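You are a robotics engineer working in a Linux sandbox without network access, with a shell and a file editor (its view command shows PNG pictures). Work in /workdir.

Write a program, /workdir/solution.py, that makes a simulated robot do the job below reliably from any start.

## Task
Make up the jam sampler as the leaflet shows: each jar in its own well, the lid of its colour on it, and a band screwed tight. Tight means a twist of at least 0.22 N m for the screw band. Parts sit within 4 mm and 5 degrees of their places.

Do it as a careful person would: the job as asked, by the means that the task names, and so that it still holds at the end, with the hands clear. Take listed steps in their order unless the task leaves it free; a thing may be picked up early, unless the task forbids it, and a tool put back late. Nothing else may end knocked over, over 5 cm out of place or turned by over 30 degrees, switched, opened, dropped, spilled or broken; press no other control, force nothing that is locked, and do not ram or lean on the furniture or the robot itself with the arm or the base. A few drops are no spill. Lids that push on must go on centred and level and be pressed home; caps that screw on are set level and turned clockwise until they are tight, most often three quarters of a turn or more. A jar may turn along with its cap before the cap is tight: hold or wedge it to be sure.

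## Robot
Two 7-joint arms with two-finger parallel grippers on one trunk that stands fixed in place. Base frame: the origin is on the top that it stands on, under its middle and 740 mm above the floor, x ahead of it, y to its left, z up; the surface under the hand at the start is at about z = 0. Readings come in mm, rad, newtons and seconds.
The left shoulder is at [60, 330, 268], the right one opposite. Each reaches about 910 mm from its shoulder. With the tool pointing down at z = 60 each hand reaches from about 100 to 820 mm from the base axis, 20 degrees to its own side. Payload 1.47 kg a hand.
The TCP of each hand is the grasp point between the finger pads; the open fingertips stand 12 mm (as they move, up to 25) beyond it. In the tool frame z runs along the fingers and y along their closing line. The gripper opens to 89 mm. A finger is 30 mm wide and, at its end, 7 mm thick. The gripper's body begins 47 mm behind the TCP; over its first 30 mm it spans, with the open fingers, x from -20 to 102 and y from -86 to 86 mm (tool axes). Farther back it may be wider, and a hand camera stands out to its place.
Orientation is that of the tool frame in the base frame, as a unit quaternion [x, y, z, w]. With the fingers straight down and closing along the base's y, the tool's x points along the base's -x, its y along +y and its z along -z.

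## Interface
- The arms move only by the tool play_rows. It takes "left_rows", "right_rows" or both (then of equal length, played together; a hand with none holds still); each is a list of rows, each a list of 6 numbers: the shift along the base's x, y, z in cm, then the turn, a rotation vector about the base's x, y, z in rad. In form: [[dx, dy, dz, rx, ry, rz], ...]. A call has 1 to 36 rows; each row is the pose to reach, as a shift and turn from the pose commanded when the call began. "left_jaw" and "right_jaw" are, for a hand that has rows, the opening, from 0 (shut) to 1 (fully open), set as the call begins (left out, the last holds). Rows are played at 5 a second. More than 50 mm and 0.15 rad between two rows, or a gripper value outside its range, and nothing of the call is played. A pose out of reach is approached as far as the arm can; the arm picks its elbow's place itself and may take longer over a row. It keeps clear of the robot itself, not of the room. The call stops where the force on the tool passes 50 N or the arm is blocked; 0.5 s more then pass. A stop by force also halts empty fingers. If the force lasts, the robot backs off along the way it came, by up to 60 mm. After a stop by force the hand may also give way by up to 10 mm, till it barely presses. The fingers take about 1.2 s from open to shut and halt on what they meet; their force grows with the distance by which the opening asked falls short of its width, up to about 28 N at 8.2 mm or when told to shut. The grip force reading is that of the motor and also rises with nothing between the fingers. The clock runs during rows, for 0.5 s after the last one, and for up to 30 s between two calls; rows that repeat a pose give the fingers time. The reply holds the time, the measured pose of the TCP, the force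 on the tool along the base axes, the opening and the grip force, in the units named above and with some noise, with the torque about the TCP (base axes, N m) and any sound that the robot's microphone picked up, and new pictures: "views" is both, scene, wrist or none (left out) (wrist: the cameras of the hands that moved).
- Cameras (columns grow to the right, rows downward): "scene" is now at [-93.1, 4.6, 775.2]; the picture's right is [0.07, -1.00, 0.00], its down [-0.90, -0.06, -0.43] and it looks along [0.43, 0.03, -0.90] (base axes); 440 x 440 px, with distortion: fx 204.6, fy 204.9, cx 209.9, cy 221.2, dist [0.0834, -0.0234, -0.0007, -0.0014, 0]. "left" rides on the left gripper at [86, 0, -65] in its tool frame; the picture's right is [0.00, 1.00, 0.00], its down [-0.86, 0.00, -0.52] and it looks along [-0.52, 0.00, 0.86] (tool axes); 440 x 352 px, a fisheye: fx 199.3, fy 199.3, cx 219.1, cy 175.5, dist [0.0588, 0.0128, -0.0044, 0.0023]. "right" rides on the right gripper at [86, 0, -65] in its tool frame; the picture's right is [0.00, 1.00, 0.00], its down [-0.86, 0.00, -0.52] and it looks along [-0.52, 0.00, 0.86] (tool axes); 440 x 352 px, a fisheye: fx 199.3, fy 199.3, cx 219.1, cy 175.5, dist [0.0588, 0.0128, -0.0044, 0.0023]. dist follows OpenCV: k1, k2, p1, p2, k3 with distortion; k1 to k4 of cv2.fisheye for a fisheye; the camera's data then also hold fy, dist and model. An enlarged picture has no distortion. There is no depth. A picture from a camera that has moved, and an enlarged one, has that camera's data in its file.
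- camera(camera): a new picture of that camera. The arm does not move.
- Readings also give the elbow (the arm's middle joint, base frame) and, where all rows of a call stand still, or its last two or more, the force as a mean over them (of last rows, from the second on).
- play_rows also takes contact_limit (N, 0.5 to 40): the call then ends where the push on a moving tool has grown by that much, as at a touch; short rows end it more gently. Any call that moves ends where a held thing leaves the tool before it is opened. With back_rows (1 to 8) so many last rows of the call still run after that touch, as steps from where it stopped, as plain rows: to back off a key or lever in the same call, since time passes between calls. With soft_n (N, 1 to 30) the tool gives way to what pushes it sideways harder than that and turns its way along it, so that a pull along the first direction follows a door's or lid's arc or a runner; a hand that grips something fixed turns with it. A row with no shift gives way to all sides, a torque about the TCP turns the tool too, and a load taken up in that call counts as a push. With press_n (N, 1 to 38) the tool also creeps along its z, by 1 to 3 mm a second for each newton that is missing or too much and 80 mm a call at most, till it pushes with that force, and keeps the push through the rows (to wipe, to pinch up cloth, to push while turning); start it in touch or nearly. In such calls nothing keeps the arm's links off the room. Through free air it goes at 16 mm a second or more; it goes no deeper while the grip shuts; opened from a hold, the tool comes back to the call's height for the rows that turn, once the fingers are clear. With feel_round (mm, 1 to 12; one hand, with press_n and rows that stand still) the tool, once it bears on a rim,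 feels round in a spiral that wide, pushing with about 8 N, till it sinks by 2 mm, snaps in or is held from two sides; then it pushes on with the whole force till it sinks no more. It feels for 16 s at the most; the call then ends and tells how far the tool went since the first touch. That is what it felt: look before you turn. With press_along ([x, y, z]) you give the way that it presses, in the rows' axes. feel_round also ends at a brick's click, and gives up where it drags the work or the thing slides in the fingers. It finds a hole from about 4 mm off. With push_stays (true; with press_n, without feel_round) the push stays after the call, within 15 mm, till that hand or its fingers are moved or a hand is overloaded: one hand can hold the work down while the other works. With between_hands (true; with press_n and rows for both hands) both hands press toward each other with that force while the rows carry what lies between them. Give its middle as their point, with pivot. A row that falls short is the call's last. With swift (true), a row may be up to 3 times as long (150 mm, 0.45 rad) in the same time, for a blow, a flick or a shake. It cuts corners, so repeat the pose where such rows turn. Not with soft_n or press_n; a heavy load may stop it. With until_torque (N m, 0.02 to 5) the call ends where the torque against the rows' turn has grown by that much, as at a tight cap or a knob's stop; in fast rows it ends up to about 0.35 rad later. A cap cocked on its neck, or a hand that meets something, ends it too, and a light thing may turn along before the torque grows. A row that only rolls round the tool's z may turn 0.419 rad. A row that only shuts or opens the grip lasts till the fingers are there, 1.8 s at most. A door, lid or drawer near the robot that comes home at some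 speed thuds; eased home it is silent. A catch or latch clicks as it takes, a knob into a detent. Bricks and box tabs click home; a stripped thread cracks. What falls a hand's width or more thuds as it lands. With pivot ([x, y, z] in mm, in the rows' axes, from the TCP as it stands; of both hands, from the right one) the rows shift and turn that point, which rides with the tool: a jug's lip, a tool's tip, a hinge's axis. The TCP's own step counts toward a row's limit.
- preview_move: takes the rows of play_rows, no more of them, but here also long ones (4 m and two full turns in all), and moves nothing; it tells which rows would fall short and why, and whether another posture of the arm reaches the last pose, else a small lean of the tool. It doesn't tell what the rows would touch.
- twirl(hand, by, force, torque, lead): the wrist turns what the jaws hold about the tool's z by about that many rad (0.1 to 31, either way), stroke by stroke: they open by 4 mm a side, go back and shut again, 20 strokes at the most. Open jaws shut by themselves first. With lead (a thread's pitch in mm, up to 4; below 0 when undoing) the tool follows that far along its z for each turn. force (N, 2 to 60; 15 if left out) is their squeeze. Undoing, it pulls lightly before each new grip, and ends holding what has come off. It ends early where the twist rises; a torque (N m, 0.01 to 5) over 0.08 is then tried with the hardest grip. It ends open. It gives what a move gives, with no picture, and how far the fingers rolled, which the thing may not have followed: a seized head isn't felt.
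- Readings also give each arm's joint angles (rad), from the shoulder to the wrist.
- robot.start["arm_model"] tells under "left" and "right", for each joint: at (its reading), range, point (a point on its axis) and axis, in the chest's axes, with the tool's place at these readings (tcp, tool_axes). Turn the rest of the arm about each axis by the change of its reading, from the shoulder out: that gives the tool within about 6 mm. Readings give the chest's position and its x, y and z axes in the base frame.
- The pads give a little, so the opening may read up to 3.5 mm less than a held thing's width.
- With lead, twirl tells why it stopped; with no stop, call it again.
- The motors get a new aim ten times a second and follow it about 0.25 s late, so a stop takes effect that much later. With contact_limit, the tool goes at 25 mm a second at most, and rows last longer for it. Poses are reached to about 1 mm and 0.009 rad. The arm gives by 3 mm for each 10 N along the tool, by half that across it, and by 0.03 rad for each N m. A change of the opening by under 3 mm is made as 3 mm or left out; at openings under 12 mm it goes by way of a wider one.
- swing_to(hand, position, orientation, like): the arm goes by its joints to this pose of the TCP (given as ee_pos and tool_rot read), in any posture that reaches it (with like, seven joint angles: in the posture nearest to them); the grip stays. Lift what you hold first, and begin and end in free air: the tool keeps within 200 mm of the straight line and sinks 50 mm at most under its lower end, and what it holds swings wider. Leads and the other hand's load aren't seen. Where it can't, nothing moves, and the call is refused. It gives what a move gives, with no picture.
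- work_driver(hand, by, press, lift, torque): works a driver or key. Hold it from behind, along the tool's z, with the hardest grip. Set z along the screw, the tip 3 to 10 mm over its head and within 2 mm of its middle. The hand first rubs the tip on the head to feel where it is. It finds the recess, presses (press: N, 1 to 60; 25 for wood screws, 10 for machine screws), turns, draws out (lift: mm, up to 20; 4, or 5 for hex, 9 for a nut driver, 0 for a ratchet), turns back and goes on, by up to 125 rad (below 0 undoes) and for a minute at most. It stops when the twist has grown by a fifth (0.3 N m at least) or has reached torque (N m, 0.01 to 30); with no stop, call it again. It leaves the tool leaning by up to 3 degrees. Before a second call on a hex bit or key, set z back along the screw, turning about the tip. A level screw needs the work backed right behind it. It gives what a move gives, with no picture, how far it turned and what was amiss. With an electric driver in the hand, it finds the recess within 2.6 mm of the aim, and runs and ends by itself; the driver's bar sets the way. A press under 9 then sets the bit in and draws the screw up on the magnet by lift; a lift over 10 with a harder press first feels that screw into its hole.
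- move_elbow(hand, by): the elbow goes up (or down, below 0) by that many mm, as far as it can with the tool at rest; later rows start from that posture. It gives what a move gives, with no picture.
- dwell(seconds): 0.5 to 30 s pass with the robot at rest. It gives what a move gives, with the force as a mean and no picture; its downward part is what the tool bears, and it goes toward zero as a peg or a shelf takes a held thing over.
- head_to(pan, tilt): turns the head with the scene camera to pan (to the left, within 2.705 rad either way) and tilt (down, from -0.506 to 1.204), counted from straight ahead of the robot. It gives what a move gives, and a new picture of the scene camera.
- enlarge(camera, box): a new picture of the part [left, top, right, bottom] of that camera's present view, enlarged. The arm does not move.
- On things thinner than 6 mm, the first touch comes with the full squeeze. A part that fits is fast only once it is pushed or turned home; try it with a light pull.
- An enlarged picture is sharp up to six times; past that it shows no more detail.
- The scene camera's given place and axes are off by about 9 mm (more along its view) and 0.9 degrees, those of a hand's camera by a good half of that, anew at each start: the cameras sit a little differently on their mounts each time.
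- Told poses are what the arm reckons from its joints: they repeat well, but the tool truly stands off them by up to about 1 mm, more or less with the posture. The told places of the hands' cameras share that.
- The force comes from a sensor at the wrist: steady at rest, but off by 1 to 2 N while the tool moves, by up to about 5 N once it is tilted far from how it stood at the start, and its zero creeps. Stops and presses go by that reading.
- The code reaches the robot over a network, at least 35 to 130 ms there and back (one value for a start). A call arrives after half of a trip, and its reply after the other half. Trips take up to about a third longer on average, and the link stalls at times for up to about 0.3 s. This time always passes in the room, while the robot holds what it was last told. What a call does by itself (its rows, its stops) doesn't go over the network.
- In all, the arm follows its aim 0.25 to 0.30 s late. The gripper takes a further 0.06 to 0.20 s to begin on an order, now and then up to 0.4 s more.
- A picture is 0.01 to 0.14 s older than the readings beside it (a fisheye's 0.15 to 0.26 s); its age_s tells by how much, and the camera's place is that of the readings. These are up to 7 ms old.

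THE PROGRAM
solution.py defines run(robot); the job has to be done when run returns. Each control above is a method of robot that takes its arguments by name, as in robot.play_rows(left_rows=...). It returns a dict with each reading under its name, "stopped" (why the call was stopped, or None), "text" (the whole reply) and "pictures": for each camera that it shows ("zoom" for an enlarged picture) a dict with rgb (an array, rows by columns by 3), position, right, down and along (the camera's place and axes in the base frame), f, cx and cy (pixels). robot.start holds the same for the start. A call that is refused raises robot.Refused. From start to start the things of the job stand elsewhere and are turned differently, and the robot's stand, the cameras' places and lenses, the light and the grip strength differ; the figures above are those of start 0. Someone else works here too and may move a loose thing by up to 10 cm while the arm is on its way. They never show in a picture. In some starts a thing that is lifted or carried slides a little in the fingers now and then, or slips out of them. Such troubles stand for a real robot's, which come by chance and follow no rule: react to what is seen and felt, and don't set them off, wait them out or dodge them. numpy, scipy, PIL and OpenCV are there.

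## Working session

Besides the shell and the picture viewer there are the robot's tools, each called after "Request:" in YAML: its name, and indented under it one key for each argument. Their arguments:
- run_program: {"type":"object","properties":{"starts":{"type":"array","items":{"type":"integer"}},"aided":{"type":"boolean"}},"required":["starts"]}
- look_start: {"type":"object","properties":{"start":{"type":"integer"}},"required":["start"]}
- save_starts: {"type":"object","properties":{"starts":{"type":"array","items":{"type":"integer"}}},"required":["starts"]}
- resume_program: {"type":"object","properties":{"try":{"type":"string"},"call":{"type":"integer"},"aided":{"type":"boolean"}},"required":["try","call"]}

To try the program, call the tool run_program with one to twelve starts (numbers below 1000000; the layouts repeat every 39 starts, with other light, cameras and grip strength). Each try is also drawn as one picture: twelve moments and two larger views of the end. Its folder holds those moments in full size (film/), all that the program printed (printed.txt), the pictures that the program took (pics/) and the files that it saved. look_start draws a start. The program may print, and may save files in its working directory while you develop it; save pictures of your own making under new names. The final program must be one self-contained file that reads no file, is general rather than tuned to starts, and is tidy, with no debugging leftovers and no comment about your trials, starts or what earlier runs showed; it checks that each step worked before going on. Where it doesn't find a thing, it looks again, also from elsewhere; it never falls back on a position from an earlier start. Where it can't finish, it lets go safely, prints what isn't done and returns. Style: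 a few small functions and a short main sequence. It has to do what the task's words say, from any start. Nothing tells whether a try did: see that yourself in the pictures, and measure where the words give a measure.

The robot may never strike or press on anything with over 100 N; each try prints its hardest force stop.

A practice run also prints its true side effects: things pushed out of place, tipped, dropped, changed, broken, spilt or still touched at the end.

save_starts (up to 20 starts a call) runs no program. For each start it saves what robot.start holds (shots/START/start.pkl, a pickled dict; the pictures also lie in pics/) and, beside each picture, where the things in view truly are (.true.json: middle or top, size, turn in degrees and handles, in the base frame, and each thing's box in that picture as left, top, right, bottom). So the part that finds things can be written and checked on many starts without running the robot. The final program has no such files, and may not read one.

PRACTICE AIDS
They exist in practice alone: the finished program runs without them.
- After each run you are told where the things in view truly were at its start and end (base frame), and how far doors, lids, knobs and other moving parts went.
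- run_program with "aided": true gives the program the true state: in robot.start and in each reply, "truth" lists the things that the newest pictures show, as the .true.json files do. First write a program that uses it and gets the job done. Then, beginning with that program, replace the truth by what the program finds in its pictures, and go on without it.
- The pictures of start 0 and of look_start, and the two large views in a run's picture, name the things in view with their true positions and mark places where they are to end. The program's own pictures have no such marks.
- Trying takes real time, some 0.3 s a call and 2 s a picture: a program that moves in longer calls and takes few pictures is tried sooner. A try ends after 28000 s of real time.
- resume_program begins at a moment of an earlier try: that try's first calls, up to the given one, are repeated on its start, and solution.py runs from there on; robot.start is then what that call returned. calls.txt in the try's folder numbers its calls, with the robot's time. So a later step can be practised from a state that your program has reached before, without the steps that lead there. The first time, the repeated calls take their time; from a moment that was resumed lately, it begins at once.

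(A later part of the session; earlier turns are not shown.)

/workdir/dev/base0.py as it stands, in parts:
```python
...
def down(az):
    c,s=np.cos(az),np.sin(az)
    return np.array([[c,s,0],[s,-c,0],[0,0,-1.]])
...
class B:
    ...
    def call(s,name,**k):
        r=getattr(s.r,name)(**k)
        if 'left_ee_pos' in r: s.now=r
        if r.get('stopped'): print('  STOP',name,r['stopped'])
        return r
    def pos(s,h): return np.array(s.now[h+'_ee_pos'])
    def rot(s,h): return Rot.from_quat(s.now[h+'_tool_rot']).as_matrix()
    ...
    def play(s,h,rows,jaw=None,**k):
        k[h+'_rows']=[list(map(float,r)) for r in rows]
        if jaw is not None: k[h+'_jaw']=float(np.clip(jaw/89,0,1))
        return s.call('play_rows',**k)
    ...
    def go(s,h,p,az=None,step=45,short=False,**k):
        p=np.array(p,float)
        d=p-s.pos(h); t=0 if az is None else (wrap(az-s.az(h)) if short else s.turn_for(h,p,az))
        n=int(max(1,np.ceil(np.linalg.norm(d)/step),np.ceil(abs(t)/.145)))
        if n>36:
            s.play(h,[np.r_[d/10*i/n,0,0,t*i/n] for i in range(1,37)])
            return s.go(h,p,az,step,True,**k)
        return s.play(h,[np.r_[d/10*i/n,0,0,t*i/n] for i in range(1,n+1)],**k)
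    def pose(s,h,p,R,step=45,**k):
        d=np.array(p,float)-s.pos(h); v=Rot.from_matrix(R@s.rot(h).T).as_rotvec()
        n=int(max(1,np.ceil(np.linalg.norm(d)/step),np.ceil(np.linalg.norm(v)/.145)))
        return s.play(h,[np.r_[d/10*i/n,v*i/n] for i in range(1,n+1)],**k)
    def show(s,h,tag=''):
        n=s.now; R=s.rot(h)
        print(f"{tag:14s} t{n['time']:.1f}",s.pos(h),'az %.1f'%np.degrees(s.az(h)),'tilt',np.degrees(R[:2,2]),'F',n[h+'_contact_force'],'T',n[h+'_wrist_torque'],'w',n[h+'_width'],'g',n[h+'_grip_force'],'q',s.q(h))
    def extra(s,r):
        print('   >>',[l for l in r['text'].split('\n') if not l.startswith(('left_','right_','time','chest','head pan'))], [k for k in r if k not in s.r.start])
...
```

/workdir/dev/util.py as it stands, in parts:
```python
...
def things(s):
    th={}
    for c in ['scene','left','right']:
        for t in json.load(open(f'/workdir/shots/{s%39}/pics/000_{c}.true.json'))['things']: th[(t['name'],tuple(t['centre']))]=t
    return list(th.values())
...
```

View /workdir/start0/pics/000_scene.png

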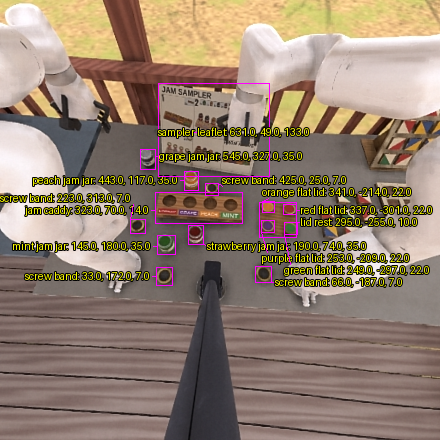

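```bash
cd /workdir; cat solution.py | sed -n 50,200p; ls view | head -50; cat dev/t1.py | head -40
```

```text
    return down(az)@Rot.from_rotvec([0,-tilt,0]).as_matrix()
def run(robot):
    b=B(robot); h='right'; o='left'
    b.call('dwell',seconds=0.5); robot.camera(camera=h)
    def yaws(r):
        d={t['name'][-3:]:t['yaw'] for t in r['truth'] if abs(t['centre'][0]-337)<20 and abs(t['centre'][1]-27)<20}
        return d['jar'],d['and']
    def st(tag):
        n=b.now
        print(tag,b.pos(h),'%.1f'%np.degrees(b.az(h)),n[h+'_contact_force'],n[h+'_wrist_torque'][2],n[h+'_width'],'|',n[o+'_wrist_torque'][2],yaws(n),'STOP' if n['stopped'] else '')
    def dither(**k):
        v=[]
        for i in range(10):
            r=b.play(h,[[0,0,0,0,0,0.0227]],**k); j,a=yaws(r); v.append((a-j)%360)
        print('REL',np.mean(v),yaws(r))
    b.call=lambda name,**k:(setattr(b,'now',getattr(robot,name)(**k)),b.now)[1]
    def regrip(az):
        b.play(h,[[0]*6],jaw=66); b.go(h,(337.3,27.5,96),az); b.pose(h,(337.3,27.5,96),down(az)); b.play(h,[[0]*6],jaw=0)
    regrip(2.0)
    b.play(h,[[0,0,-0.01*k,0,0,-0.14*k] for k in range(1,15)]); st('seat'); dither()
    for P in (4,8,12):
        regrip(2.0)
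        b.play(h,[[0]*6]*6,press_n=P,push_stays=True); st('press')
        b.play(h,[[0,0,0,0,0,-0.04*k] for k in range(1,13)],press_n=P,push_stays=True); st('turn %d'%P)
        regrip(2.0); dither()
        for T in (0.1,0.15,0.2,0.25,0.3,0.35):
            b.play(h,[[0]*6]*4+[[0,0,0,0,0,-0.04*k] for k in range(1,8)],press_n=P,until_torque=T); st(' until %.2f'%T)
            if not b.now['stopped']: break
            regrip(2.0)
        regrip(2.0); dither()
    b.play(h,[[0]*6],jaw=68); b.go(h,(337.5,27.5,130),0.2)
    C=np.array([337.3,27.5,0]); az=np.radians(15)
    def at(z,R,L): return C+[0,0,z]-R@[15,0,L]
    R1=lean(az,np.radians(42))
    b.pose(h,at(95,R1,22.5),R1); b.pose(h,at(71,R1,22.5),R1); b.play(h,[[0]*6],jaw=0); st('grip')
    R2=lean(az+np.pi,np.radians(44))
    b.go(o,(260,230,220),-2.0)
    P=at(32,R2,22.5)+14*np.array([-np.cos(az),-np.sin(az),0])
    b.pose(o,at(110,R2,25)-R2[:,2]*80,R2,jaw=70)
    b.pose(o,P-R2[:,2]*70,R2); b.pose(o,P-R2[:,2]*30,R2); b.pose(o,P,R2,step=4,contact_limit=5)
    piv=lambda:[float(v) for v in C+[0,0,78]-b.pos(h)]
    dither(pivot=piv())
    for T in (0.2,0.3,0.4,0.5,0.6):
        b.play(o,[[0]*6],jaw=0); b.call('dwell',seconds=0.5); st('hold')
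        a0=b.az(h)
        b.play(h,[[0,0,0,0,0,-0.012*k] for k in range(1,37)],pivot=piv(),until_torque=T); st(' until %.2f'%T)
        b.play(o,[[0]*6],jaw=70); dither(pivot=piv())
        d=a0-b.az(h); b.play(h,[[0,0,0,0,0,d*k/3] for k in (1,2,3)],pivot=piv())
a.png
b.png
from util import *
ims=[]
for f,s in [('../shots/4/pics/000_left.png',4),('../runs/003_start2/pics/008_zoom.png',2),('../runs/005_start0/pics/052_right.png',0)]:
    t=[t for t in things(s) if t['name']=='jam caddy'][0]
    im=rect(load(f),t['centre'],np.radians(t['yaw']),28,200,66,0.25)
    for x in range(-200,201,20): cv2.line(im,((x+200)*4,0),((x+200)*4,12),(255,255,0),1); cv2.putText(im,str(x),((x+200)*4,24),0,.4,(255,255,0))
    ims.append(im)
save('../view/a.png',np.vstack(ims))
```

```bash
cd /workdir; cut -c1-150 runs/007_start0/calls.txt | sed -n 1,70p; cut -c1-260 runs/007_start0/printed.txt | grep -v '^     T' | head -40
```

```text
1 5.8 s play_rows
2 6.6 s play_rows
3 6.6 s camera
4 6.7 s enlarge
5 7.7 s play_rows
6 7.8 s camera
7 9.9 s play_rows
8 9.9 s camera
9 10.0 s enlarge
10 11.2 s play_rows
11 12.7 s dwell
12 14.1 s play_rows
13 14.9 s play_rows
14 15.0 s camera
15 15.0 s enlarge
16 18.4 s play_rows
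17 18.4 s camera
18 18.5 s enlarge
19 19.7 s play_rows
20 20.7 s play_rows
21 20.7 s camera
22 20.8 s enlarge
23 24.0 s play_rows
24 28.4 s play_rows
25 29.6 s play_rows
26 30.4 s play_rows
27 31.6 s play_rows
28 31.6 s camera
29 31.6 s enlarge
30 32.7 s play_rows
31 34.6 s play_rows
32 34.7 s camera
33 34.7 s enlarge
34 35.7 s play_rows
35 37.3 s dwell
36 39.9 s play_rows
37 40.7 s play_rows
38 40.7 s camera
39 40.8 s enlarge
40 43.7 s play_rows
41 43.8 s camera
42 43.8 s enlarge
43 45.0 s play_rows
44 46.8 s play_rows
45 46.9 s camera
46 47.0 s enlarge
47 50.7 s play_rows
48 51.6 s play_rows
49 52.4 s play_rows
50 52.4 s camera
51 52.5 s enlarge
52 54.9 s play_rows
53 55.7 s play_rows
54 56.7 s play_rows
55 58.6 s play_rows
56 58.7 s camera
57 58.7 s enlarge
58 59.9 s play_rows
59 61.5 s dwell
60 66.5 s play_rows
61 67.3 s play_rows
62 67.3 s camera
63 67.4 s enlarge
64 70.8 s play_rows
65 70.9 s camera
66 71.0 s enlarge
67 72.4 s play_rows
68 72.4 s camera
69 73.8 s play_rows
70 73.9 s camera
at jar         t7.7 [442.7 116.7  57.7] az -34.1 tilt [-0.21 -0.3 ] F [0.2, 0.1, -0.3] T [0.0, 0.01, 0.01] w 88.8 g 0.1 q [-0.23  0.26  0.72  2.35 -0.29  0.61  0.12]
shut           t9.9 [442.9 117.2  58.1] az -34.0 tilt [-0.03 -0.11] F [-0.6, -0.4, -0.1] T [0.03, -0.03, 0.0] w 55.5 g 27.1 q [-0.22  0.26  0.72  2.35 -0.29  0.61  0.12]
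lifted         t12.7 [442.9 117.4 109.8] az -34.0 tilt [-0.03 -0.11] F [-0.1, 0.1, -2.1] T [-0.02, -0.01, 0.0] w 55.5 g 27.2 q [-0.28  0.1   0.79  2.33 -0.1   0.74 -0.01]
over           t14.9 [336.6  26.6 100.2] az -34.4 tilt [ 0. -0.] F [0.1, -0.2, -1.9] T [0.04, 0.0, 0.0] w 55.5 g 27.4 q [-0.1   0.02  0.93  2.44 -0.02  0.69  0.25]
  STOP play_rows stopped in row 13 (left hand): the force on the tool changed by as much as was asked; the commanded pose now lies on the row's line, as far along as the tool got
in             t18.4 [337.1  26.8  70.1] az -34.4 tilt [ 0. -0.] F [-0.1, 0.0, -2.0] T [-0.01, -0.02, 0.0] w 55.5 g 27.1 q [-0.07  0.14  0.89  2.45 -0.18  0.61  0.37]
at lid         t32.7 [ 341.4 -214.3   40.6] az 34.3 tilt [-0.33 -0.1 ] F [0.2, 0.0, 0.1] T [0.01, 0.02, 0.0] w 65.9 g 0.0 q [ 0.12 -0.13  0.29  2.83  0.09  0.45 -0.27]
shut           t34.6 [ 341.4 -214.4   41. ] az 34.3 tilt [-0.19 -0.18] F [0.3, -0.1, 0.2] T [0.02, 0.04, 0.0] w 48.8 g 27.1 q [ 0.12 -0.14  0.29  2.83  0.09  0.44 -0.27]
lifted         t37.3 [ 340.2 -213.8  129.7] az 34.3 tilt [-0.19 -0.18] F [0.2, -0.1, 0.0] T [0.01, 0.03, 0.0] w 48.8 g 27.6 q [ 0.15 -0.44  0.25  2.76  0.14  0.82 -0.32]
over           t40.7 [336.7  27.3 122.2] az 34.3 tilt [-0.29 -0.21] F [0.2, -0.2, 0.2] T [0.02, 0.02, 0.0] w 48.8 g 27.1 q [ 0.32  0.11  0.6   2.26 -0.08  0.8   0.38]
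  STOP play_rows stopped in row 12 (right hand): the force on the tool changed by as much as was asked; the commanded pose now lies on the row's line, as far along as the tool got
on             t43.7 [337.4  27.2 103.5] az 34.4 tilt [-0.29 -0.21] F [0.5, 0.1, 0.8] T [-0.01, 0.05, 0.01] w 48.8 g 27.5 q [ 0.33  0.15  0.59  2.27 -0.12  0.75  0.4 ]
at band        t56.7 [424.5  25.2  25.5] az -17.0 tilt [ 0.34 -0.05] F [0.3, 0.1, 0.2] T [-0.02, 0.04, -0.01] w 65.5 g 0.2 q [ 0.36  0.49  0.42  2.08 -0.34  0.63  1.31]
shut           t58.6 [424.1  25.   25.5] az -17.0 tilt [ 0.34 -0.05] F [0.1, -0.1, 0.3] T [0.0, 0.03, 0.0] w 56.2 g 27.7 q [ 0.36  0.49  0.42  2.08 -0.34  0.63  1.31]
lifted         t61.5 [425.3  25.  129.8] az -17.0 tilt [ 0.34 -0.05] F [0.4, -0.1, 0.0] T [0.0, 0.07, 0.0] w 56.2 g 27.4 q [ 0.3   0.28  0.5   2.03 -0.18  0.87  1.2 ]
over           t67.3 [337.5  27.1 124.5] az 160.4 tilt [-0.11  0.02] F [0.2, 0.2, 0.3] T [-0.03, 0.04, 0.0] w 56.2 g 27.5 q [-0.1   0.17  1.03  2.26 -0.19  0.81 -1.75]
  STOP play_rows stopped in row 14 (right hand): the force on the tool changed by as much as was asked; the commanded pose now lies on the row's line, as far along as the tool got
on             t70.8 [337.1  26.5 100.9] az 160.4 tilt [-0.11  0.02] F [0.3, 0.2, 0.5] T [-0.05, 0.04, 0.0] w 56.2 g 27.7 q [-0.06  0.23  0.98  2.28 -0.28  0.76 -1.68]
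turn           t72.4 [337.2  27.6 100.6] az 137.7 tilt [-0.17  0.19] F [-1.3, -0.9, 7.0] T [-0.09, 0.12, 0.04] w 56.2 g 27.5 q [ 0.01  0.22  0.92  2.28 -0.25  0.75 -1.31]
       jam caddy [323.0, 70.0, 14.0] -90.0 0       peach jam jar [337.0, 28.0, 47.0] -68.0 0       orange flat lid [338.0, 28.0, 82.0] 178.0 0       screw band [337.0, 28.0, 82.0] -22.0 0
turn           t73.8 [337.3  27.7 100.3] az 114.7 tilt [-0.13  0.22] F [-1.5, -0.7, 7.0] T [-0.09, 0.07, 0.04] w 56.2 g 27.9 q [ 0.07  0.2   0.85  2.28 -0.22  0.74 -0.93]
       jam caddy [323.0, 70.0, 14.0] -90.0 0       peach jam jar [338.0, 28.0, 47.0] -68.0 0       orange flat lid [338.0, 28.0, 82.0] 178.0 0       screw band [338.0, 28.0, 82.0] -45.0 0
turn           t75.3 [337.3  27.8  99.9] az 91.8 tilt [-0.08  0.24] F [-1.2, -0.7, 7.1] T [-0.07, 0.07, 0.04] w 56.2 g 27.3 q [ 0.13  0.19  0.79  2.28 -0.2   0.73 -0.55]
       jam caddy [323.0, 70.0, 14.0] -90.0 0       peach jam jar [338.0, 28.0, 47.0] -68.0 0       orange flat lid [338.0, 28.0, 82.0] 178.0 0       screw band [338.0, 28.0, 82.0] -68.0 0
turn           t76.8 [337.3  27.8  99.6] az 68.8 tilt [0.12 0.22] F [-1.6, -0.3, 6.7] T [-0.06, 0.06, 0.03] w 56.2 g 27.5 q [ 0.18  0.18  0.73  2.28 -0.18  0.73 -0.16]
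       jam caddy [323.0, 70.0, 14.0] -90.0 0       peach jam jar [338.0, 28.0, 47.0] -69.0 0       orange flat lid [338.0, 28.0, 82.0] 178.0 0       screw band [338.0, 28.0, 82.0] -91.0 0
turn           t78.3 [337.4  28.   99.3] az 45.9 tilt [0.29 0.5 ] F [-0.8, -0.8, 8.0] T [-0.06, 0.05, 0.03] w 56.2 g 27.3 q [ 0.24  0.17  0.68  2.29 -0.16  0.72  0.23]
       jam caddy [323.0, 70.0, 14.0] -90.0 0       peach jam jar [338.0, 28.0, 47.0] -69.0 0       orange flat lid [338.0, 28.0, 82.0] 178.0 0       screw band [338.0, 28.0, 81.0] -114.0 0
turn           t79.7 [337.5  28.1  98.9] az 22.8 tilt [0.16 0.38] F [-0.4, -1.4, 8.2] T [-0.1, 0.07, 0.04] w 56.2 g 27.2 q [ 0.28  0.16  0.63  2.29 -0.14  0.72  0.62]
       jam caddy [323.0, 70.0, 14.0] -90.0 0       peach jam jar [338.0, 28.0, 47.0] -69.0 0       orange flat lid [338.0, 28.0, 82.0] 177.0 0       screw band [338.0, 28.0, 81.0] -137.0 0
turn           t81.2 [337.2  27.9  98.5] az -0.1 tilt [0.34 0.34] F [0.2, 0.0, 6.2] T [-0.1, 0.1, 0.04] w 56.2 g 27.0 q [ 0.33  0.16  0.58  2.29 -0.13  0.72  1.01]
       jam caddy [323.0, 70.0, 14.0] -90.0 0       peach jam jar [338.0, 28.0, 47.0] -69.0 0       orange flat lid [338.0, 28.0, 82.0] 177.0 0       screw band [338.0, 28.0, 81.0] -160.0 0
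turn           t82.6 [337.2  28.   98.1] az -23.1 tilt [0.41 0.27] F [-0.2, -1.1, 8.0] T [-0.08, 0.09, 0.04] w 56.2 g 27.4 q [ 0.38  0.16  0.54  2.29 -0.13  0.72  1.41]
       jam caddy [323.0, 70.0, 14.0] -90.0 0       peach jam jar [338.0, 28.0, 47.0] -69.0 0       orange flat lid [338.0, 28.0, 82.0] 177.0 0       screw band [338.0, 28.0, 81.0] 177.0 0
turn           t84.1 [337.3  28.   97.8] az -46.1 tilt [0.24 0.27] F [0.4, -0.4, 5.9] T [-0.06, 0.1, 0.03] w 56.2 g 27.4 q [ 0.42  0.15  0.49  2.29 -0.11  0.71  1.8 ]
       jam caddy [323.0, 70.0, 14.0] -90.0 0       peach jam jar [338.0, 28.0, 47.0] -69.0 0       orange flat lid [338.0, 28.0, 82.0] 177.0 0       screw band [338.0, 28.0, 80.0] 154.0 0
turn           t85.5 [337.3  27.9  97.5] az -68.9 tilt [0.16 0.44] F [0.0, -0.4, 5.8] T [0.0, 0.1, 0.02] w 56.2 g 27.4 q [ 0.46  0.15  0.45  2.29 -0.1   0.71  2.19]
       jam caddy [323.0, 70.0, 14.0] -90.0 0       peach jam jar [338.0, 28.0, 47.0] -69.0 0       orange flat lid [338.0, 28.0, 82.0] 177.0 0       screw band [338.0, 28.0, 80.0] 131.0 0
turn           t87.0 [337.2  28.   97.2] az -91.6 tilt [ 0.32 -0.  ] F [-0.4, -1.0, 7.8] T [0.02, 0.12, 0.03] w 56.2 g 27.0 q [ 0.5   0.15  0.41  2.29 -0.1   0.72  2.58]
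       jam caddy [323.0, 70.0, 14.0] -90.0 0       peach jam jar [338.0, 28.0, 47.0] -70.0 0       orange flat lid [338.0, 28.0, 82.0] 177.0 0       screw band [338.0, 28.0, 80.0] 108.0 0
```

```bash
cd /workdir/dev; cat > lay.py <<'E'
from util import *
def layout(s):
    T=things(s); return T
if __name__=='__main__':
  for s in range(39):
    T=things(s); c=[t for t in T if t['name']=='jam caddy'][0]; l=[t for t in T if 'leaflet' in t['name']][0]
    a=np.radians(c['yaw']); W=np.array(c['centre'][:2])+np.array([[x*np.cos(a)-14*np.sin(a),x*np.sin(a)+14*np.cos(a)] for x in(-129,-43,43,129)])
    b=np.radians(l['yaw']); L=lambda p:((np.array(p)[...,:2]-l['centre'][:2])@np.array([[np.cos(b),-np.sin(b)],[np.sin(b),np.cos(b)]]))
    P=[t for t in T if any(k in t['name'] for k in('jar','flat lid','band'))]
    d=[np.linalg.norm(np.maximum(np.abs(L(t['centre']))-[210,96],0)) for t in P]
    i=np.argmin(d)
    print(s,len(P),'cad',c['centre'][:2],c['yaw'],'leaf',l['centre'][:2],l['yaw'],'well-base %.0f'%min(np.linalg.norm(W-[60,y],axis=1).min() for y in(330,-330)),'far %.0f'%max(np.linalg.norm(W-[60,y],axis=1).max() for y in(330,-330)),'mast %.0f'%np.linalg.norm(W,axis=1).min(),'ridge %.0f'%np.abs(L(W)[:,1]).min(),'| part-leaf %.0f'%d[i],L(P[i]['centre']).round())
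E
python3 lay.py
```

```text
0 12 cad [323.0, 70.0] -90.0 leaf [631.0, 49.0] -97.0 well-base 306 far 597 mast 338 ridge 279 | part-leaf 60 [-265. -119.]
1 12 cad [268.0, -140.0] -97.0 leaf [647.0, -38.0] -98.0 well-base 215 far 634 mast 298 ridge 345 | part-leaf 110 [ 216. -206.]Traceback (most recent call last):
  File "/workdir/dev/lay.py", line 6, in <module>
    T=things(s); c=[t for t in T if t['name']=='jam caddy'][0]; l=[t for t in T if 'leaflet' in t['name']][0]
                                                                  ~~~~~~~~~~~~~~~~~~~~~~~~~~~~~~~~~~~~~~~~^^^
IndexError: list index out of range
```

```bash
cd /workdir/dev; sed -i "s/l=\[t for t in T if 'leaflet' in t\['name'\]\]\[0\]/l=([t for t in T if 'leaflet' in t['name']]+[dict(centre=[9999,0,0],yaw=-90)])[0]/" lay.py; python3 lay.py
```

```text
0 12 cad [323.0, 70.0] -90.0 leaf [631.0, 49.0] -97.0 well-base 306 far 597 mast 338 ridge 279 | part-leaf 60 [-265. -119.]
1 12 cad [268.0, -140.0] -97.0 leaf [647.0, -38.0] -98.0 well-base 215 far 634 mast 298 ridge 345 | part-leaf 110 [ 216. -206.]
2 12 cad [318.0, -70.0] -90.0 leaf [9999, 0] -90 well-base 302 far 595 mast 333 ridge 9667 | part-leaf 9319 [ -282. -9415.]
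3 12 cad [195.0, -139.0] 173.0 leaf [9999, 0] -90 well-base 193 far 563 mast 152 ridge 9678 | part-leaf 9448 [ -117. -9544.]
4 12 cad [325.0, -190.0] -90.0 leaf [9999, 0] -90 well-base 279 far 706 mast 344 ridge 9660 | part-leaf 9384 [  473. -9476.]
5 12 cad [279.0, 125.0] -166.0 leaf [605.0, 205.0] -94.0 well-base 268 far 587 mast 176 ridge 193 | part-leaf 97 [307.  30.]
6 12 cad [191.0, -87.0] 80.0 leaf [624.0, -160.0] -91.0 well-base 152 far 550 mast 189 ridge 428 | part-leaf 72 [282. -63.]
7 12 cad [265.0, 287.0] -87.0 leaf [587.0, 208.0] -94.0 well-base 217 far 776 mast 327 ridge 297 | part-leaf 97 [ 190. -193.]
8 12 cad [261.0, -136.0] -9.0 leaf [585.0, -141.0] -85.0 well-base 240 far 577 mast 170 ridge 194 | part-leaf 98 [-308.   48.]
9 12 cad [280.0, -78.0] 146.0 leaf [652.0, 16.0] -89.0 well-base 318 far 586 mast 166 ridge 276 | part-leaf 103 [313. -88.]
10 12 cad [249.0, -149.0] -174.0 leaf [9999, 0] -90 well-base 166 far 576 mast 215 ridge 9620 | part-leaf 9504 [  498. -9596.]
11 12 cad [239.0, -139.0] -176.0 leaf [590.0, -9.0] -74.0 well-base 176 far 566 mast 197 ridge 250 | part-leaf 55 [ 262. -115.]
12 12 cad [314.0, -15.0] -65.0 leaf [586.0, -93.0] -93.0 well-base 307 far 558 mast 293 ridge 203 | part-leaf 126 [336. -85.]
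13 12 cad [249.0, -22.0] -160.0 leaf [569.0, 13.0] -85.0 well-base 261 far 463 mast 154 ridge 194 | part-leaf 74 [-284.   16.]
14 12 cad [319.0, -39.0] -90.0 leaf [612.0, -78.0] -94.0 well-base 317 far 568 mast 333 ridge 272 | part-leaf 77 [ 106. -173.]
15 12 cad [314.0, -181.0] -90.0 leaf [647.0, -93.0] -95.0 well-base 269 far 694 mast 332 ridge 299 | part-leaf 74 [ 113. -170.]
16 12 cad [307.0, 158.0] -94.0 leaf [614.0, 169.0] -89.0 well-base 274 far 672 mast 313 ridge 282 | part-leaf 73 [ 177. -169.]
17 12 cad [303.0, -79.0] -95.0 leaf [632.0, -51.0] -95.0 well-base 274 far 592 mast 323 ridge 311 | part-leaf 72 [  32. -168.]
18 12 cad [327.0, -81.0] -90.0 leaf [656.0, -93.0] -93.0 well-base 306 far 609 mast 343 ridge 308 | part-leaf 76 [-220. -172.]
19 12 cad [330.0, -56.0] -92.0 leaf [644.0, -123.0] -88.0 well-base 315 far 586 mast 346 ridge 289 | part-leaf 70 [ -92. -166.]
20 12 cad [318.0, -120.0] -90.0 leaf [632.0, -140.0] -99.0 well-base 284 far 640 mast 332 ridge 279 | part-leaf 61 [-271. -100.]
21 12 cad [268.0, -67.0] -29.0 leaf [614.0, -53.0] -103.0 well-base 338 far 554 mast 162 ridge 206 | part-leaf 76 [286.  -5.]
22 12 cad [318.0, -70.0] -90.0 leaf [650.0, -81.0] -92.0 well-base 302 far 595 mast 333 ridge 314 | part-leaf 82 [  77. -178.]
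23 12 cad [293.0, -123.0] 179.0 leaf [627.0, -4.0] -93.0 well-base 221 far 592 mast 212 ridge 198 | part-leaf 96 [306. -84.]
24 12 cad [286.0, -33.0] -109.0 leaf [573.0, 91.0] -92.0 well-base 261 far 528 mast 296 ridge 231 | part-leaf 107 [-290. -166.]
25 12 cad [296.0, -122.0] 0.0 leaf [627.0, -28.0] -91.0 well-base 246 far 570 mast 199 ridge 201 | part-leaf 101 [-213. -197.]
26 12 cad [282.0, -94.0] 5.0 leaf [630.0, 107.0] -93.0 well-base 256 far 530 mast 178 ridge 211 | part-leaf 120 [  24. -216.]
27 12 cad [318.0, -170.0] -90.0 leaf [649.0, -209.0] -85.0 well-base 274 far 685 mast 335 ridge 301 | part-leaf 65 [-247. -149.]
28 12 cad [320.0, -64.0] -90.0 leaf [650.0, -2.0] -98.0 well-base 306 far 590 mast 335 ridge 286 | part-leaf 71 [ 202. -167.]
29 12 cad [308.0, 180.0] -174.0 leaf [644.0, 210.0] -85.0 well-base 215 far 634 mast 237 ridge 208 | part-leaf 74 [-119. -170.]
30 12 cad [405.0, 54.0] -101.0 leaf [632.0, 84.0] -95.0 well-base 412 far 636 mast 401 ridge 196 | part-leaf 124 [ 326. -141.]
31 12 cad [270.0, 132.0] -151.0 leaf [619.0, 78.0] -98.0 well-base 292 far 609 mast 174 ridge 242 | part-leaf 117 [-268. -197.]
32 12 cad [310.0, -120.0] 86.0 leaf [581.0, -198.0] -79.0 well-base 241 far 621 mast 305 ridge 231 | part-leaf 73 [-283.   -4.]
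33 12 cad [240.0, -99.0] 171.0 leaf [588.0, -118.0] -85.0 well-base 243 far 555 mast 144 ridge 223 | part-leaf 71 [-219. -167.]
34 12 cad [252.0, -33.0] -180.0 leaf [618.0, -76.0] -79.0 well-base 290 far 495 mast 132 ridge 227 | part-leaf 77 [-225. -171.]
35 12 cad [219.0, 108.0] 179.0 leaf [630.0, 116.0] -83.0 well-base 236 far 511 mast 132 ridge 283 | part-leaf 97 [-241. -188.]
36 12 cad [323.0, -197.0] -92.0 leaf [643.0, -98.0] -94.0 well-base 273 far 711 mast 348 ridge 294 | part-leaf 75 [  33. -171.]
37 12 cad [299.0, -177.0] 22.0 leaf [9999, 0] -90 well-base 164 far 569 mast 275 ridge 9586 | part-leaf 9323 [  478. -9415.]
38 12 cad [326.0, -30.0] -94.0 leaf [622.0, 79.0] -87.0 well-base 320 far 560 mast 343 ridge 272 | part-leaf 72 [ -57. -168.]
```

```bash
cd /workdir; cat dev/base0.py > solution.py; cat >> solution.py <<'E'
def run(robot):
    b=B(robot); h='right'; o='left'
    b.call('dwell',seconds=0.5)
    b.show(h); b.show(o); print(b.now['left_elbow'])
    def pv(tag,p,R,via=()):
        rows=[]
        for P in list(via)+[p]:
            rows.append([float(x) for x in np.r_[(np.array(P)-b.pos(h))/10,Rot.from_matrix(R@b.rot(h).T).as_rotvec()]])
        t=time.time(); r=robot.preview_move(right_rows=rows); print(tag,np.round(p),r['text'][:330],[k for k in r if k!='text'],'%.1f'%(time.time()-t))
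    L=b.pos(o)
    for d in (300,200,150,120,100,80,50,0): pv('hand',L+[0,-d,0],down(0.8))
    for d in (200,150,120,100,60): pv('column',[60+d,330,100],down(0.0),[(300,100,150)])
    for d in (150,110,90,70,50,20): pv('mast',[d,0,60],down(0.0),[(300,0,150)])
    for d in (220,190,160,130): pv('own',[60+d,-330,40],down(0.0),[(300,-300,150)])
E
```

```text
(no output)
```

Request:
resume_program:
  try: "007_start0"
  call: 39
  aided: true

```text
start 0: the program ran to its end; ended at 43 s after 24 calls; force stops 0; side effects: js lid2 is still touched; picture: runs/014_start0/film.png
truly, at the start (base frame, mm): jam caddy middle [323.0, 70.0, 14.0], turned -90.0 degrees; strawberry jam jar middle [190.0, 74.0, 35.0], turned -139.0 degrees; red flat lid middle [337.0, -301.0, 22.0], turned 177.0 degrees; grape jam jar middle [545.0, 327.0, 35.0], turned 86.0 degrees; purple flat lid middle [253.0, -209.0, 22.0], turned 177.0 degrees; peach jam jar middle [443.0, 117.0, 35.0], turned -64.0 degrees; orange flat lid middle [341.0, -214.0, 22.0], turned 177.0 degrees; mint jam jar middle [145.0, 180.0, 35.0], turned 72.0 degrees; green flat lid middle [249.0, -297.0, 22.0], turned 177.0 degrees; screw band middle [425.0, 25.0, 7.0], turned -177.0 degrees; screw band middle [66.0, -187.0, 7.0], turned 38.0 degrees; screw band middle [33.0, 172.0, 7.0], turned -26.0 degrees; screw band middle [223.0, 313.0, 7.0], turned -120.0 degrees; sampler leaflet middle [631.0, 49.0, 133.0], turned -97.0 degrees; lid rest middle [295.0, -255.0, 10.0], turned -93.0 degrees
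truly, at the end (base frame, mm): jam caddy middle [323.0, 70.0, 14.0], turned -90.0 degrees; strawberry jam jar middle [190.0, 74.0, 35.0], turned -139.0 degrees; red flat lid middle [337.0, -301.0, 22.0], turned 177.0 degrees; grape jam jar middle [545.0, 327.0, 35.0], turned 86.0 degrees; purple flat lid middle [253.0, -209.0, 22.0], turned 177.0 degrees; peach jam jar middle [336.0, 26.0, 47.0], turned -65.0 degrees; orange flat lid middle [337.0, 27.0, 103.0], turned 178.0 degrees; mint jam jar middle [145.0, 180.0, 35.0], turned 72.0 degrees; green flat lid middle [249.0, -297.0, 22.0], turned 177.0 degrees; screw band middle [425.0, 25.0, 7.0], turned -177.0 degrees; screw band middle [66.0, -187.0, 7.0], turned 38.0 degrees; screw band middle [33.0, 172.0, 7.0], turned -26.0 degrees; screw band middle [223.0, 313.0, 7.0], turned -120.0 degrees; sampler leaflet middle [631.0, 49.0, 133.0], turned -97.0 degrees; lid rest middle [295.0, -255.0, 10.0], turned -93.0 degrees
each ['stopped', 'every row is in reach', 'truth', 'pictures'] 0.3
column [180 330 100] right hand would fall short: row 2 (row 2: the arm would meet the other arm; short by 21.0 mm and 0.0 rad; no clear posture reaches the last pose from here; it does with the tool turned by [0.192, 0.192, 0.0] rad about the base axes) ['stopped', 'right hand would fall short', 'truth', 'pictures'] 0.6
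column [160 330 100] right hand would fall short: row 2 (row 2: the arm would meet the other arm; short by 83.0 mm and 0.0 rad; no clear posture reaches the last pose from here) ['stopped', 'right hand would fall short', 'truth', 'pictures'] 0.6
column [120 330 100] right hand would fall short: row 2 (row 2: the arm would meet the other arm; short by 139.0 mm and 0.0 rad; no clear posture reaches the last pose from here) ['stopped', 'right hand would fall short', 'truth', 'pictures'] 0.6
mast [150   0  60] every row is in reach ['stopped', 'every row is in reach', 'truth', 'pictures'] 0.2
mast [110   0  60] every row is in reach ['stopped', 'every row is in reach', 'truth', 'pictures'] 0.3
mast [90  0 60] every row is in reach ['stopped', 'every row is in reach', 'truth', 'pictures'] 0.2
mast [70  0 60] every row is in reach ['stopped', 'every row is in reach', 'truth', 'pictures'] 0.2
mast [50  0 60] right hand would fall short: row 2 (row 2: the arm would meet the robot's body; short by 15.0 mm and 0.0 rad; no clear posture reaches the last pose from here) ['stopped', 'right hand would fall short', 'truth', 'pictures'] 0.6
mast [20  0 60] right hand would fall short: row 2 (row 2: the arm would meet the robot's body; short by 44.0 mm and 0.0 rad; no clear posture reaches the last pose from here) ['stopped', 'right hand would fall short', 'truth', 'pictures'] 0.6
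own [ 280 -330   40] every row is in reach ['stopped', 'every row is in reach', 'truth', 'pictures'] 0.2
own [ 250 -330   40] every row is in reach ['stopped', 'every row is in reach', 'truth', 'pictures'] 0.6
own [ 220 -330   40] right hand would fall short: row 2 (row 2: joint 4 at its end (1 is at the shoulder); short by 19.0 mm and 0.0 rad; another posture of the arm reaches the last pose) ['stopped', 'right hand would fall short', 'truth', 'pictures'] 0.6
own [ 190 -330   40] right hand would fall short: row 2 (row 2: joint 2, 4 at its end (1 is at the shoulder); short by 45.0 mm and 0.0 rad; another posture of the arm reaches the last pose) ['stopped', 'right hand would fall short', 'truth', 'pictures'] 0.6
```

```bash
cd /workdir; cut -c1-250 runs/014_start0/printed.txt | head -16
```

```text
               t41.9 [337.1  27.3 122.1] az 34.3 tilt [-0.19 -0.18] F [0.4, -0.1, 0.1] T [0.01, 0.06, 0.0] w 48.8 g 27.7 q [ 0.32  0.11  0.6   2.26 -0.08  0.8   0.37]
               t41.9 [381.4 399.5 199.5] az 17.0 tilt [ 0.13 -0.1 ] F [-0.2, 0.1, -0.1] T [-0.01, -0.03, 0.0] w 68.1 g 0.0 q [-0.51 -0.47  0.27  2.56  0.14  1.04 -0.04]
[-10.1, 273.8, 552.1]
hand [381. 100. 200.] every row is in reach ['stopped', 'every row is in reach', 'truth', 'pictures'] 0.2
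hand [381. 200. 200.] every row is in reach ['stopped', 'every row is in reach', 'truth', 'pictures'] 0.7
hand [381. 250. 200.] every row is in reach ['stopped', 'every row is in reach', 'truth', 'pictures'] 0.2
hand [381. 280. 200.] every row is in reach ['stopped', 'every row is in reach', 'truth', 'pictures'] 0.2
hand [381. 300. 200.] every row is in reach ['stopped', 'every row is in reach', 'truth', 'pictures'] 0.5
hand [381. 320. 200.] right hand would fall short: row 1 (row 1: the arm is stretched; short by 23.0 mm and 0.017 rad; no clear posture reaches the last pose from here; it does with the tool turned by [0.524, 0.017, 0.0] rad about the base axes) ['st
hand [381. 350. 200.] right hand would fall short: row 1 (row 1: the arm is stretched; short by 50.0 mm and 0.035 rad; no clear posture reaches the last pose from here; it does with the tool turned by [0.524, 0.017, 0.0] rad about the base axes) ['st
hand [381. 400. 200.] right hand would fall short: row 1 (row 1: the arm would meet the other arm; short by 105.0 mm and 0.052 rad; no clear posture reaches the last pose from here) ['stopped', 'right hand would fall short', 'truth', 'pictures'] 0.6
column [260 330 100] every row is in reach ['stopped', 'every row is in reach', 'truth', 'pictures'] 0.2
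column [210 330 100] every row is in reach ['stopped', 'every row is in reach', 'truth', 'pictures'] 0.3
column [180 330 100] right hand would fall short: row 2 (row 2: the arm would meet the other arm; short by 21.0 mm and 0.0 rad; no clear posture reaches the last pose from here; it does with the tool turned by [0.192, 0.192, 0.0] rad about the base a
column [160 330 100] right hand would fall short: row 2 (row 2: the arm would meet the other arm; short by 83.0 mm and 0.0 rad; no clear posture reaches the last pose from here) ['stopped', 'right hand would fall short', 'truth', 'pictures'] 0.6
column [120 330 100] right hand would fall short: row 2 (row 2: the arm would meet the other arm; short by 139.0 mm and 0.0 rad; no clear posture reaches the last pose from here) ['stopped', 'right hand would fall short', 'truth', 'pictures'] 0.6
```

```bash
cd /workdir; cat dev/base0.py > solution.py; cat >> solution.py <<'E'
def run(robot):
    b=B(robot); h='right'; o='left'
    b.call=lambda name,**k:(setattr(b,'now',getattr(robot,name)(**k)),b.now)[1]
    b.call('dwell',seconds=0.5); robot.camera(camera=h)
    def near(): return [(t['name'][-4:],t['centre'],t['tilt']) for t in b.now['truth'] if abs(t['centre'][0]-337)<25 and abs(t['centre'][1]-27)<25]
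    def st(tag): print(tag,b.pos(h),b.now[h+'_contact_force'],b.now[h+'_wrist_torque'],b.now[h+'_width'],near())
    def where(k): return np.array([c for n,c,_ in near() if k in n][0][:2])
    def down_to(xy,z0,z1):
        b.pose(h,np.r_[xy,z0],down(0)); b.pose(h,np.r_[xy,z0],down(0)); b.go(h,np.r_[xy,z1],step=2,contact_limit=3)
    def zoom(): robot.enlarge(camera=h,box=[130,120,310,300])
    J=np.array([336.3,26.3])
    for d in (1,2,3,5):
        down_to(J+[d,0],112,98); st('lid off %g'%d)
    down_to(J+[2.5,0],112,98); b.play(h,[[0]*6],jaw=62); b.call('dwell',seconds=0.5); st('released 2.5'); zoom()
    # band onto the offset lid
    b.go(h,(339,26,150)); b.go(h,(424.5,25,150),az=0); b.go(h,(424.5,25,25.3),jaw=66); b.play(h,[[0]*6],jaw=0); b.go(h,(424.5,25,150)); b.go(h,np.r_[J,150]); zoom()
    down_to(J,118,92); st('band on off lid'); zoom()
    b.play(h,[[0]*6]*3,press_n=7,feel_round=4); st('feel'); b.extra(b.now)
    for d in (1,2,3,5):
        b.go(h,np.r_[b.pos(h)[:2],116]); down_to(where('jar')+[d,0],116,92); st('band off %g'%d)
    b.go(h,np.r_[b.pos(h)[:2],116]); down_to(where('jar')+[0,3],116,92); st('band off y3')
    b.play(h,[[0]*6]*3,press_n=7,feel_round=4); st('feel'); b.extra(b.now)
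    b.go(h,np.r_[b.pos(h)[:2],150]); b.go(h,(424.5,25,150)); b.go(h,(424.5,25,26)); b.play(h,[[0]*6],jaw=66); b.go(h,(424.5,25,150))
    # jar
    b.go(h,(190,74,150),jaw=80); b.go(h,(190,74,58)); b.play(h,[[0]*6],jaw=0); b.go(h,(190,74,170)); b.go(h,(337,-59,170)); zoom()
    near=lambda:[(t['name'][-4:],t['centre'],t['tilt']) for t in b.now['truth'] if 'straw' in t['name'] or 'caddy' in t['name']]
    for d in ((1.5,0),(-1.5,0),(0,1.5),(0,-1.5),(3,0),(0,3),(-5,0)):
        b.go(h,np.r_[b.pos(h)[:2],94]); down_to(np.array([337,-59])+d,94,66); st('jar off %s'%(d,))
    b.play(h,[[0]*6]*3,press_n=5,feel_round=6); st('feel'); b.extra(b.now)
E
```

```text
(no output)
```

Request:
resume_program:
  try: "007_start0"
  call: 39
  aided: true

```text
start 0: the program ran to its end; ended at 204 s after 93 calls; force stops 1, the hardest at 50 N; side effects: js caddy is still touched; picture: runs/015_start0/film.png
truly, at the start (base frame, mm): jam caddy middle [323.0, 70.0, 14.0], turned -90.0 degrees; strawberry jam jar middle [190.0, 74.0, 35.0], turned -139.0 degrees; red flat lid middle [337.0, -301.0, 22.0], turned 177.0 degrees; grape jam jar middle [545.0, 327.0, 35.0], turned 86.0 degrees; purple flat lid middle [253.0, -209.0, 22.0], turned 177.0 degrees; peach jam jar middle [443.0, 117.0, 35.0], turned -64.0 degrees; orange flat lid middle [341.0, -214.0, 22.0], turned 177.0 degrees; mint jam jar middle [145.0, 180.0, 35.0], turned 72.0 degrees; green flat lid middle [249.0, -297.0, 22.0], turned 177.0 degrees; screw band middle [425.0, 25.0, 7.0], turned -177.0 degrees; screw band middle [66.0, -187.0, 7.0], turned 38.0 degrees; screw band middle [33.0, 172.0, 7.0], turned -26.0 degrees; screw band middle [223.0, 313.0, 7.0], turned -120.0 degrees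; sampler leaflet middle [631.0, 49.0, 133.0], turned -97.0 degrees; lid rest middle [295.0, -255.0, 10.0], turned -93.0 degrees
truly, at the end (base frame, mm): jam caddy middle [323.0, 71.0, 14.0], turned -90.0 degrees; strawberry jam jar middle [185.0, 70.0, 35.0], turned -136.0 degrees; red flat lid middle [337.0, -301.0, 22.0], turned 177.0 degrees; grape jam jar middle [545.0, 327.0, 35.0], turned 86.0 degrees; purple flat lid middle [253.0, -209.0, 22.0], turned 177.0 degrees; peach jam jar middle [431.0, 33.0, 35.0], turned -12.0 degrees; orange flat lid middle [431.0, 33.0, 70.0], turned -164.0 degrees; mint jam jar middle [145.0, 180.0, 35.0], turned 72.0 degrees; green flat lid middle [249.0, -297.0, 22.0], turned 177.0 degrees; screw band middle [431.0, 33.0, 70.0], turned -169.0 degrees; screw band middle [66.0, -187.0, 7.0], turned 38.0 degrees; screw band middle [33.0, 172.0, 7.0], turned -26.0 degrees; screw band middle [223.0, 313.0, 7.0], turned -120.0 degrees; lid rest middle [295.0, -255.0, 10.0], turned -93.0 degrees; sampler leaflet middle [631.0, 49.0, 133.0], turned -97.0 degrees; red and cream tile middle [330.0, -452.0, 10.0], turned -85.0 degrees
.0, 98.0], 1), ('band', [340.0, 26.0, 98.0], 1)]
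band off 3 [342.1  24.8 113.6] [0.6, 0.0, 0.0] [0.06, 0.05, 0.01] 55.1 [(' jar', [343.0, 25.0, 63.0], 1), (' lid', [343.0, 25.0, 98.0], 1), ('band', [343.0, 25.0, 98.0], 1)]
band off 5 [347.7  23.8 113.8] [0.3, -0.1, -1.8] [0.03, 0.06, 0.0] 55.1 [(' jar', [348.0, 23.0, 63.0], 1), (' lid', [349.0, 23.0, 98.0], 1), ('band', [348.0, 24.0, 99.0], 1)]
band off y3 [347.3  25.6 113.7] [0.6, -0.2, -1.8] [0.04, 0.09, 0.0] 55.1 [(' jar', [348.0, 25.0, 63.0], 1), (' lid', [349.0, 25.0, 98.0], 1), ('band', [348.0, 26.0, 99.0], 1)]
feel [350.4  23.2 110.8] [2.0, 2.4, 4.1] [0.09, -0.09, 0.04] 55.1 [(' jar', [354.0, 24.0, 62.0], 6), (' lid', [351.0, 23.0, 97.0], 6), ('band', [351.0, 23.0, 97.0], 6)]
   >> ["right joints allow a turn about the tool's z of: [2.094, -4.712]", 'the right tool went since the first touch: [2.7, -2.9, -2.7]'] ['left_mean force', 'right_mean force', "right joints allow a turn about the tool's z of", 'the right tool went since the first touch']
jar off (1.5, 0) [338.4 -58.9  66. ] [0.5, 0.0, 0.3] [0.01, 0.09, 0.0] 0.0 [('addy', [322.0, 70.0, 14.0], 0), (' jar', [185.0, 70.0, 35.0], 0)]
jar off (-1.5, 0) [335.9 -58.6  65.6] [0.4, -0.3, 0.5] [0.05, 0.06, 0.01] 0.0 [('addy', [322.0, 70.0, 14.0], 0), (' jar', [185.0, 70.0, 35.0], 0)]
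jar off (0, 1.5) [336.8 -57.7  66.4] [0.4, -0.1, 0.1] [0.02, 0.06, 0.01] 0.0 [('addy', [322.0, 70.0, 14.0], 0), (' jar', [185.0, 70.0, 35.0], 0)]
jar off (0, -1.5) [336.8 -60.2  66.2] [0.5, -0.3, 0.4] [0.04, 0.07, 0.01] 0.0 [('addy', [322.0, 70.0, 14.0], 0), (' jar', [185.0, 70.0, 35.0], 0)]
jar off (3, 0) [338.9 -59.1  66.4] [0.4, -0.1, 0.3] [0.03, 0.08, 0.01] 0.0 [('addy', [322.0, 70.0, 14.0], 0), (' jar', [185.0, 70.0, 35.0], 0)]
jar off (0, 3) [337.3 -55.9  65.7] [0.3, -0.2, 0.4] [0.04, 0.05, 0.01] 0.0 [('addy', [322.0, 70.0, 14.0], 0), (' jar', [185.0, 70.0, 35.0], 0)]
jar off (-5, 0) [332.4 -58.9  66.3] [0.1, -0.2, 0.2] [0.04, 0.02, 0.01] 0.0 [('addy', [322.0, 70.0, 14.0], 0), (' jar', [185.0, 70.0, 35.0], 0)]
feel [332.1 -63.3  36.2] [3.0, -0.6, 4.3] [0.03, 0.07, 0.02] 0.0 [('addy', [323.0, 71.0, 14.0], 0), (' jar', [185.0, 70.0, 35.0], 0)]
   >> ["right joints allow a turn about the tool's z of: [2.269, -4.538]", 'the right tool went since the first touch: [-0.1, -4.5, 0.1]', 'stops so far: 1, the hardest at 50 N'] ['left_mean force', 'right_mean force', "right joints allow a turn about the tool's z of", 'the right tool went since the first touch', 'stops so far']
```

```bash
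cd /workdir; cut -c1-420 runs/015_start0/printed.txt; ls runs/015_start0/pics
```

```text
lid off 1 [337.   26.2 104.4] [0.3, -0.4, 0.3] [0.0, 0.04, 0.01] 48.8 [(' jar', [336.0, 26.0, 47.0], 0), (' lid', [337.0, 26.0, 86.0], 0)]
lid off 2 [338.2  26.3 103.9] [0.2, 0.3, 0.6] [-0.01, 0.01, 0.01] 48.8 [(' jar', [336.0, 26.0, 47.0], 0), (' lid', [339.0, 26.0, 85.0], 0)]
lid off 3 [338.8  26.5 103.9] [0.1, 0.1, 0.5] [0.0, 0.03, 0.01] 48.8 [(' jar', [336.0, 26.0, 47.0], 0), (' lid', [340.0, 26.0, 85.0], 0)]
lid off 5 [341.   26.1 103.9] [-0.1, 0.2, 0.7] [0.02, 0.01, 0.01] 48.8 [(' jar', [336.0, 26.0, 47.0], 0), (' lid', [342.0, 26.0, 85.0], 1)]
released 2.5 [339.3  26.4 104. ] [0.2, 0.1, 0.2] [-0.01, 0.04, 0.01] 61.4 [(' jar', [336.0, 26.0, 47.0], 0), (' lid', [337.0, 26.0, 82.0], 0)]
band on off lid [336.4  25.8 101.1] [-0.1, 0.1, 0.5] [-0.04, 0.03, 0.0] 55.9 [(' jar', [337.0, 26.0, 47.0], 0), (' lid', [337.0, 25.0, 82.0], 0), ('band', [337.0, 26.0, 83.0], 0)]
feel [336.   28.1  97.7] [-3.7, 0.3, 8.9] [-0.04, 0.1, 0.0] 55.1 [(' jar', [336.0, 28.0, 47.0], 0), (' lid', [337.0, 28.0, 82.0], 0), ('band', [336.0, 28.0, 82.0], 0)]
   >> ["right joints allow a turn about the tool's z of: [2.094, -4.712]", 'the right tool went since the first touch: [-0.7, 2.0, -3.3]'] ['left_mean force', 'right_mean force', "right joints allow a turn about the tool's z of", 'the right tool went since the first touch']
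band off 1 [336.7  25.1 112.4] [-0.6, -0.2, -0.2] [0.04, 0.09, 0.01] 55.1 [(' jar', [337.0, 25.0, 62.0], 1), (' lid', [338.0, 25.0, 97.0], 1), ('band', [337.0, 25.0, 97.0], 1)]
band off 2 [339.1  25.4 113.5] [0.2, -0.2, 0.5] [0.03, 0.05, 0.0] 55.1 [(' jar', [340.0, 25.0, 63.0], 1), (' lid', [341.0, 25.0, 98.0], 1), ('band', [340.0, 26.0, 98.0], 1)]
band off 3 [342.1  24.8 113.6] [0.6, 0.0, 0.0] [0.06, 0.05, 0.01] 55.1 [(' jar', [343.0, 25.0, 63.0], 1), (' lid', [343.0, 25.0, 98.0], 1), ('band', [343.0, 25.0, 98.0], 1)]
band off 5 [347.7  23.8 113.8] [0.3, -0.1, -1.8] [0.03, 0.06, 0.0] 55.1 [(' jar', [348.0, 23.0, 63.0], 1), (' lid', [349.0, 23.0, 98.0], 1), ('band', [348.0, 24.0, 99.0], 1)]
band off y3 [347.3  25.6 113.7] [0.6, -0.2, -1.8] [0.04, 0.09, 0.0] 55.1 [(' jar', [348.0, 25.0, 63.0], 1), (' lid', [349.0, 25.0, 98.0], 1), ('band', [348.0, 26.0, 99.0], 1)]
feel [350.4  23.2 110.8] [2.0, 2.4, 4.1] [0.09, -0.09, 0.04] 55.1 [(' jar', [354.0, 24.0, 62.0], 6), (' lid', [351.0, 23.0, 97.0], 6), ('band', [351.0, 23.0, 97.0], 6)]
   >> ["right joints allow a turn about the tool's z of: [2.094, -4.712]", 'the right tool went since the first touch: [2.7, -2.9, -2.7]'] ['left_mean force', 'right_mean force', "right joints allow a turn about the tool's z of", 'the right tool went since the first touch']
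jar off (1.5, 0) [338.4 -58.9  66. ] [0.5, 0.0, 0.3] [0.01, 0.09, 0.0] 0.0 [('addy', [322.0, 70.0, 14.0], 0), (' jar', [185.0, 70.0, 35.0], 0)]
jar off (-1.5, 0) [335.9 -58.6  65.6] [0.4, -0.3, 0.5] [0.05, 0.06, 0.01] 0.0 [('addy', [322.0, 70.0, 14.0], 0), (' jar', [185.0, 70.0, 35.0], 0)]
jar off (0, 1.5) [336.8 -57.7  66.4] [0.4, -0.1, 0.1] [0.02, 0.06, 0.01] 0.0 [('addy', [322.0, 70.0, 14.0], 0), (' jar', [185.0, 70.0, 35.0], 0)]
jar off (0, -1.5) [336.8 -60.2  66.2] [0.5, -0.3, 0.4] [0.04, 0.07, 0.01] 0.0 [('addy', [322.0, 70.0, 14.0], 0), (' jar', [185.0, 70.0, 35.0], 0)]
jar off (3, 0) [338.9 -59.1  66.4] [0.4, -0.1, 0.3] [0.03, 0.08, 0.01] 0.0 [('addy', [322.0, 70.0, 14.0], 0), (' jar', [185.0, 70.0, 35.0], 0)]
jar off (0, 3) [337.3 -55.9  65.7] [0.3, -0.2, 0.4] [0.04, 0.05, 0.01] 0.0 [('addy', [322.0, 70.0, 14.0], 0), (' jar', [185.0, 70.0, 35.0], 0)]
jar off (-5, 0) [332.4 -58.9  66.3] [0.1, -0.2, 0.2] [0.04, 0.02, 0.01] 0.0 [('addy', [322.0, 70.0, 14.0], 0), (' jar', [185.0, 70.0, 35.0], 0)]
feel [332.1 -63.3  36.2] [3.0, -0.6, 4.3] [0.03, 0.07, 0.02] 0.0 [('addy', [323.0, 71.0, 14.0], 0), (' jar', [185.0, 70.0, 35.0], 0)]
   >> ["right joints allow a turn about the tool's z of: [2.269, -4.538]", 'the right tool went since the first touch: [-0.1, -4.5, 0.1]', 'stops so far: 1, the hardest at 50 N'] ['left_mean force', 'right_mean force', "right joints allow a turn about the tool's z of", 'the right tool went since the first touch', 'stops so far']
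048_zoom.json
048_zoom.png
050_right.json
050_right.png
072_zoom.json
072_zoom.png
080_zoom.json
080_zoom.png
085_zoom.json
085_zoom.png
124_zoom.json
124_zoom.png
```

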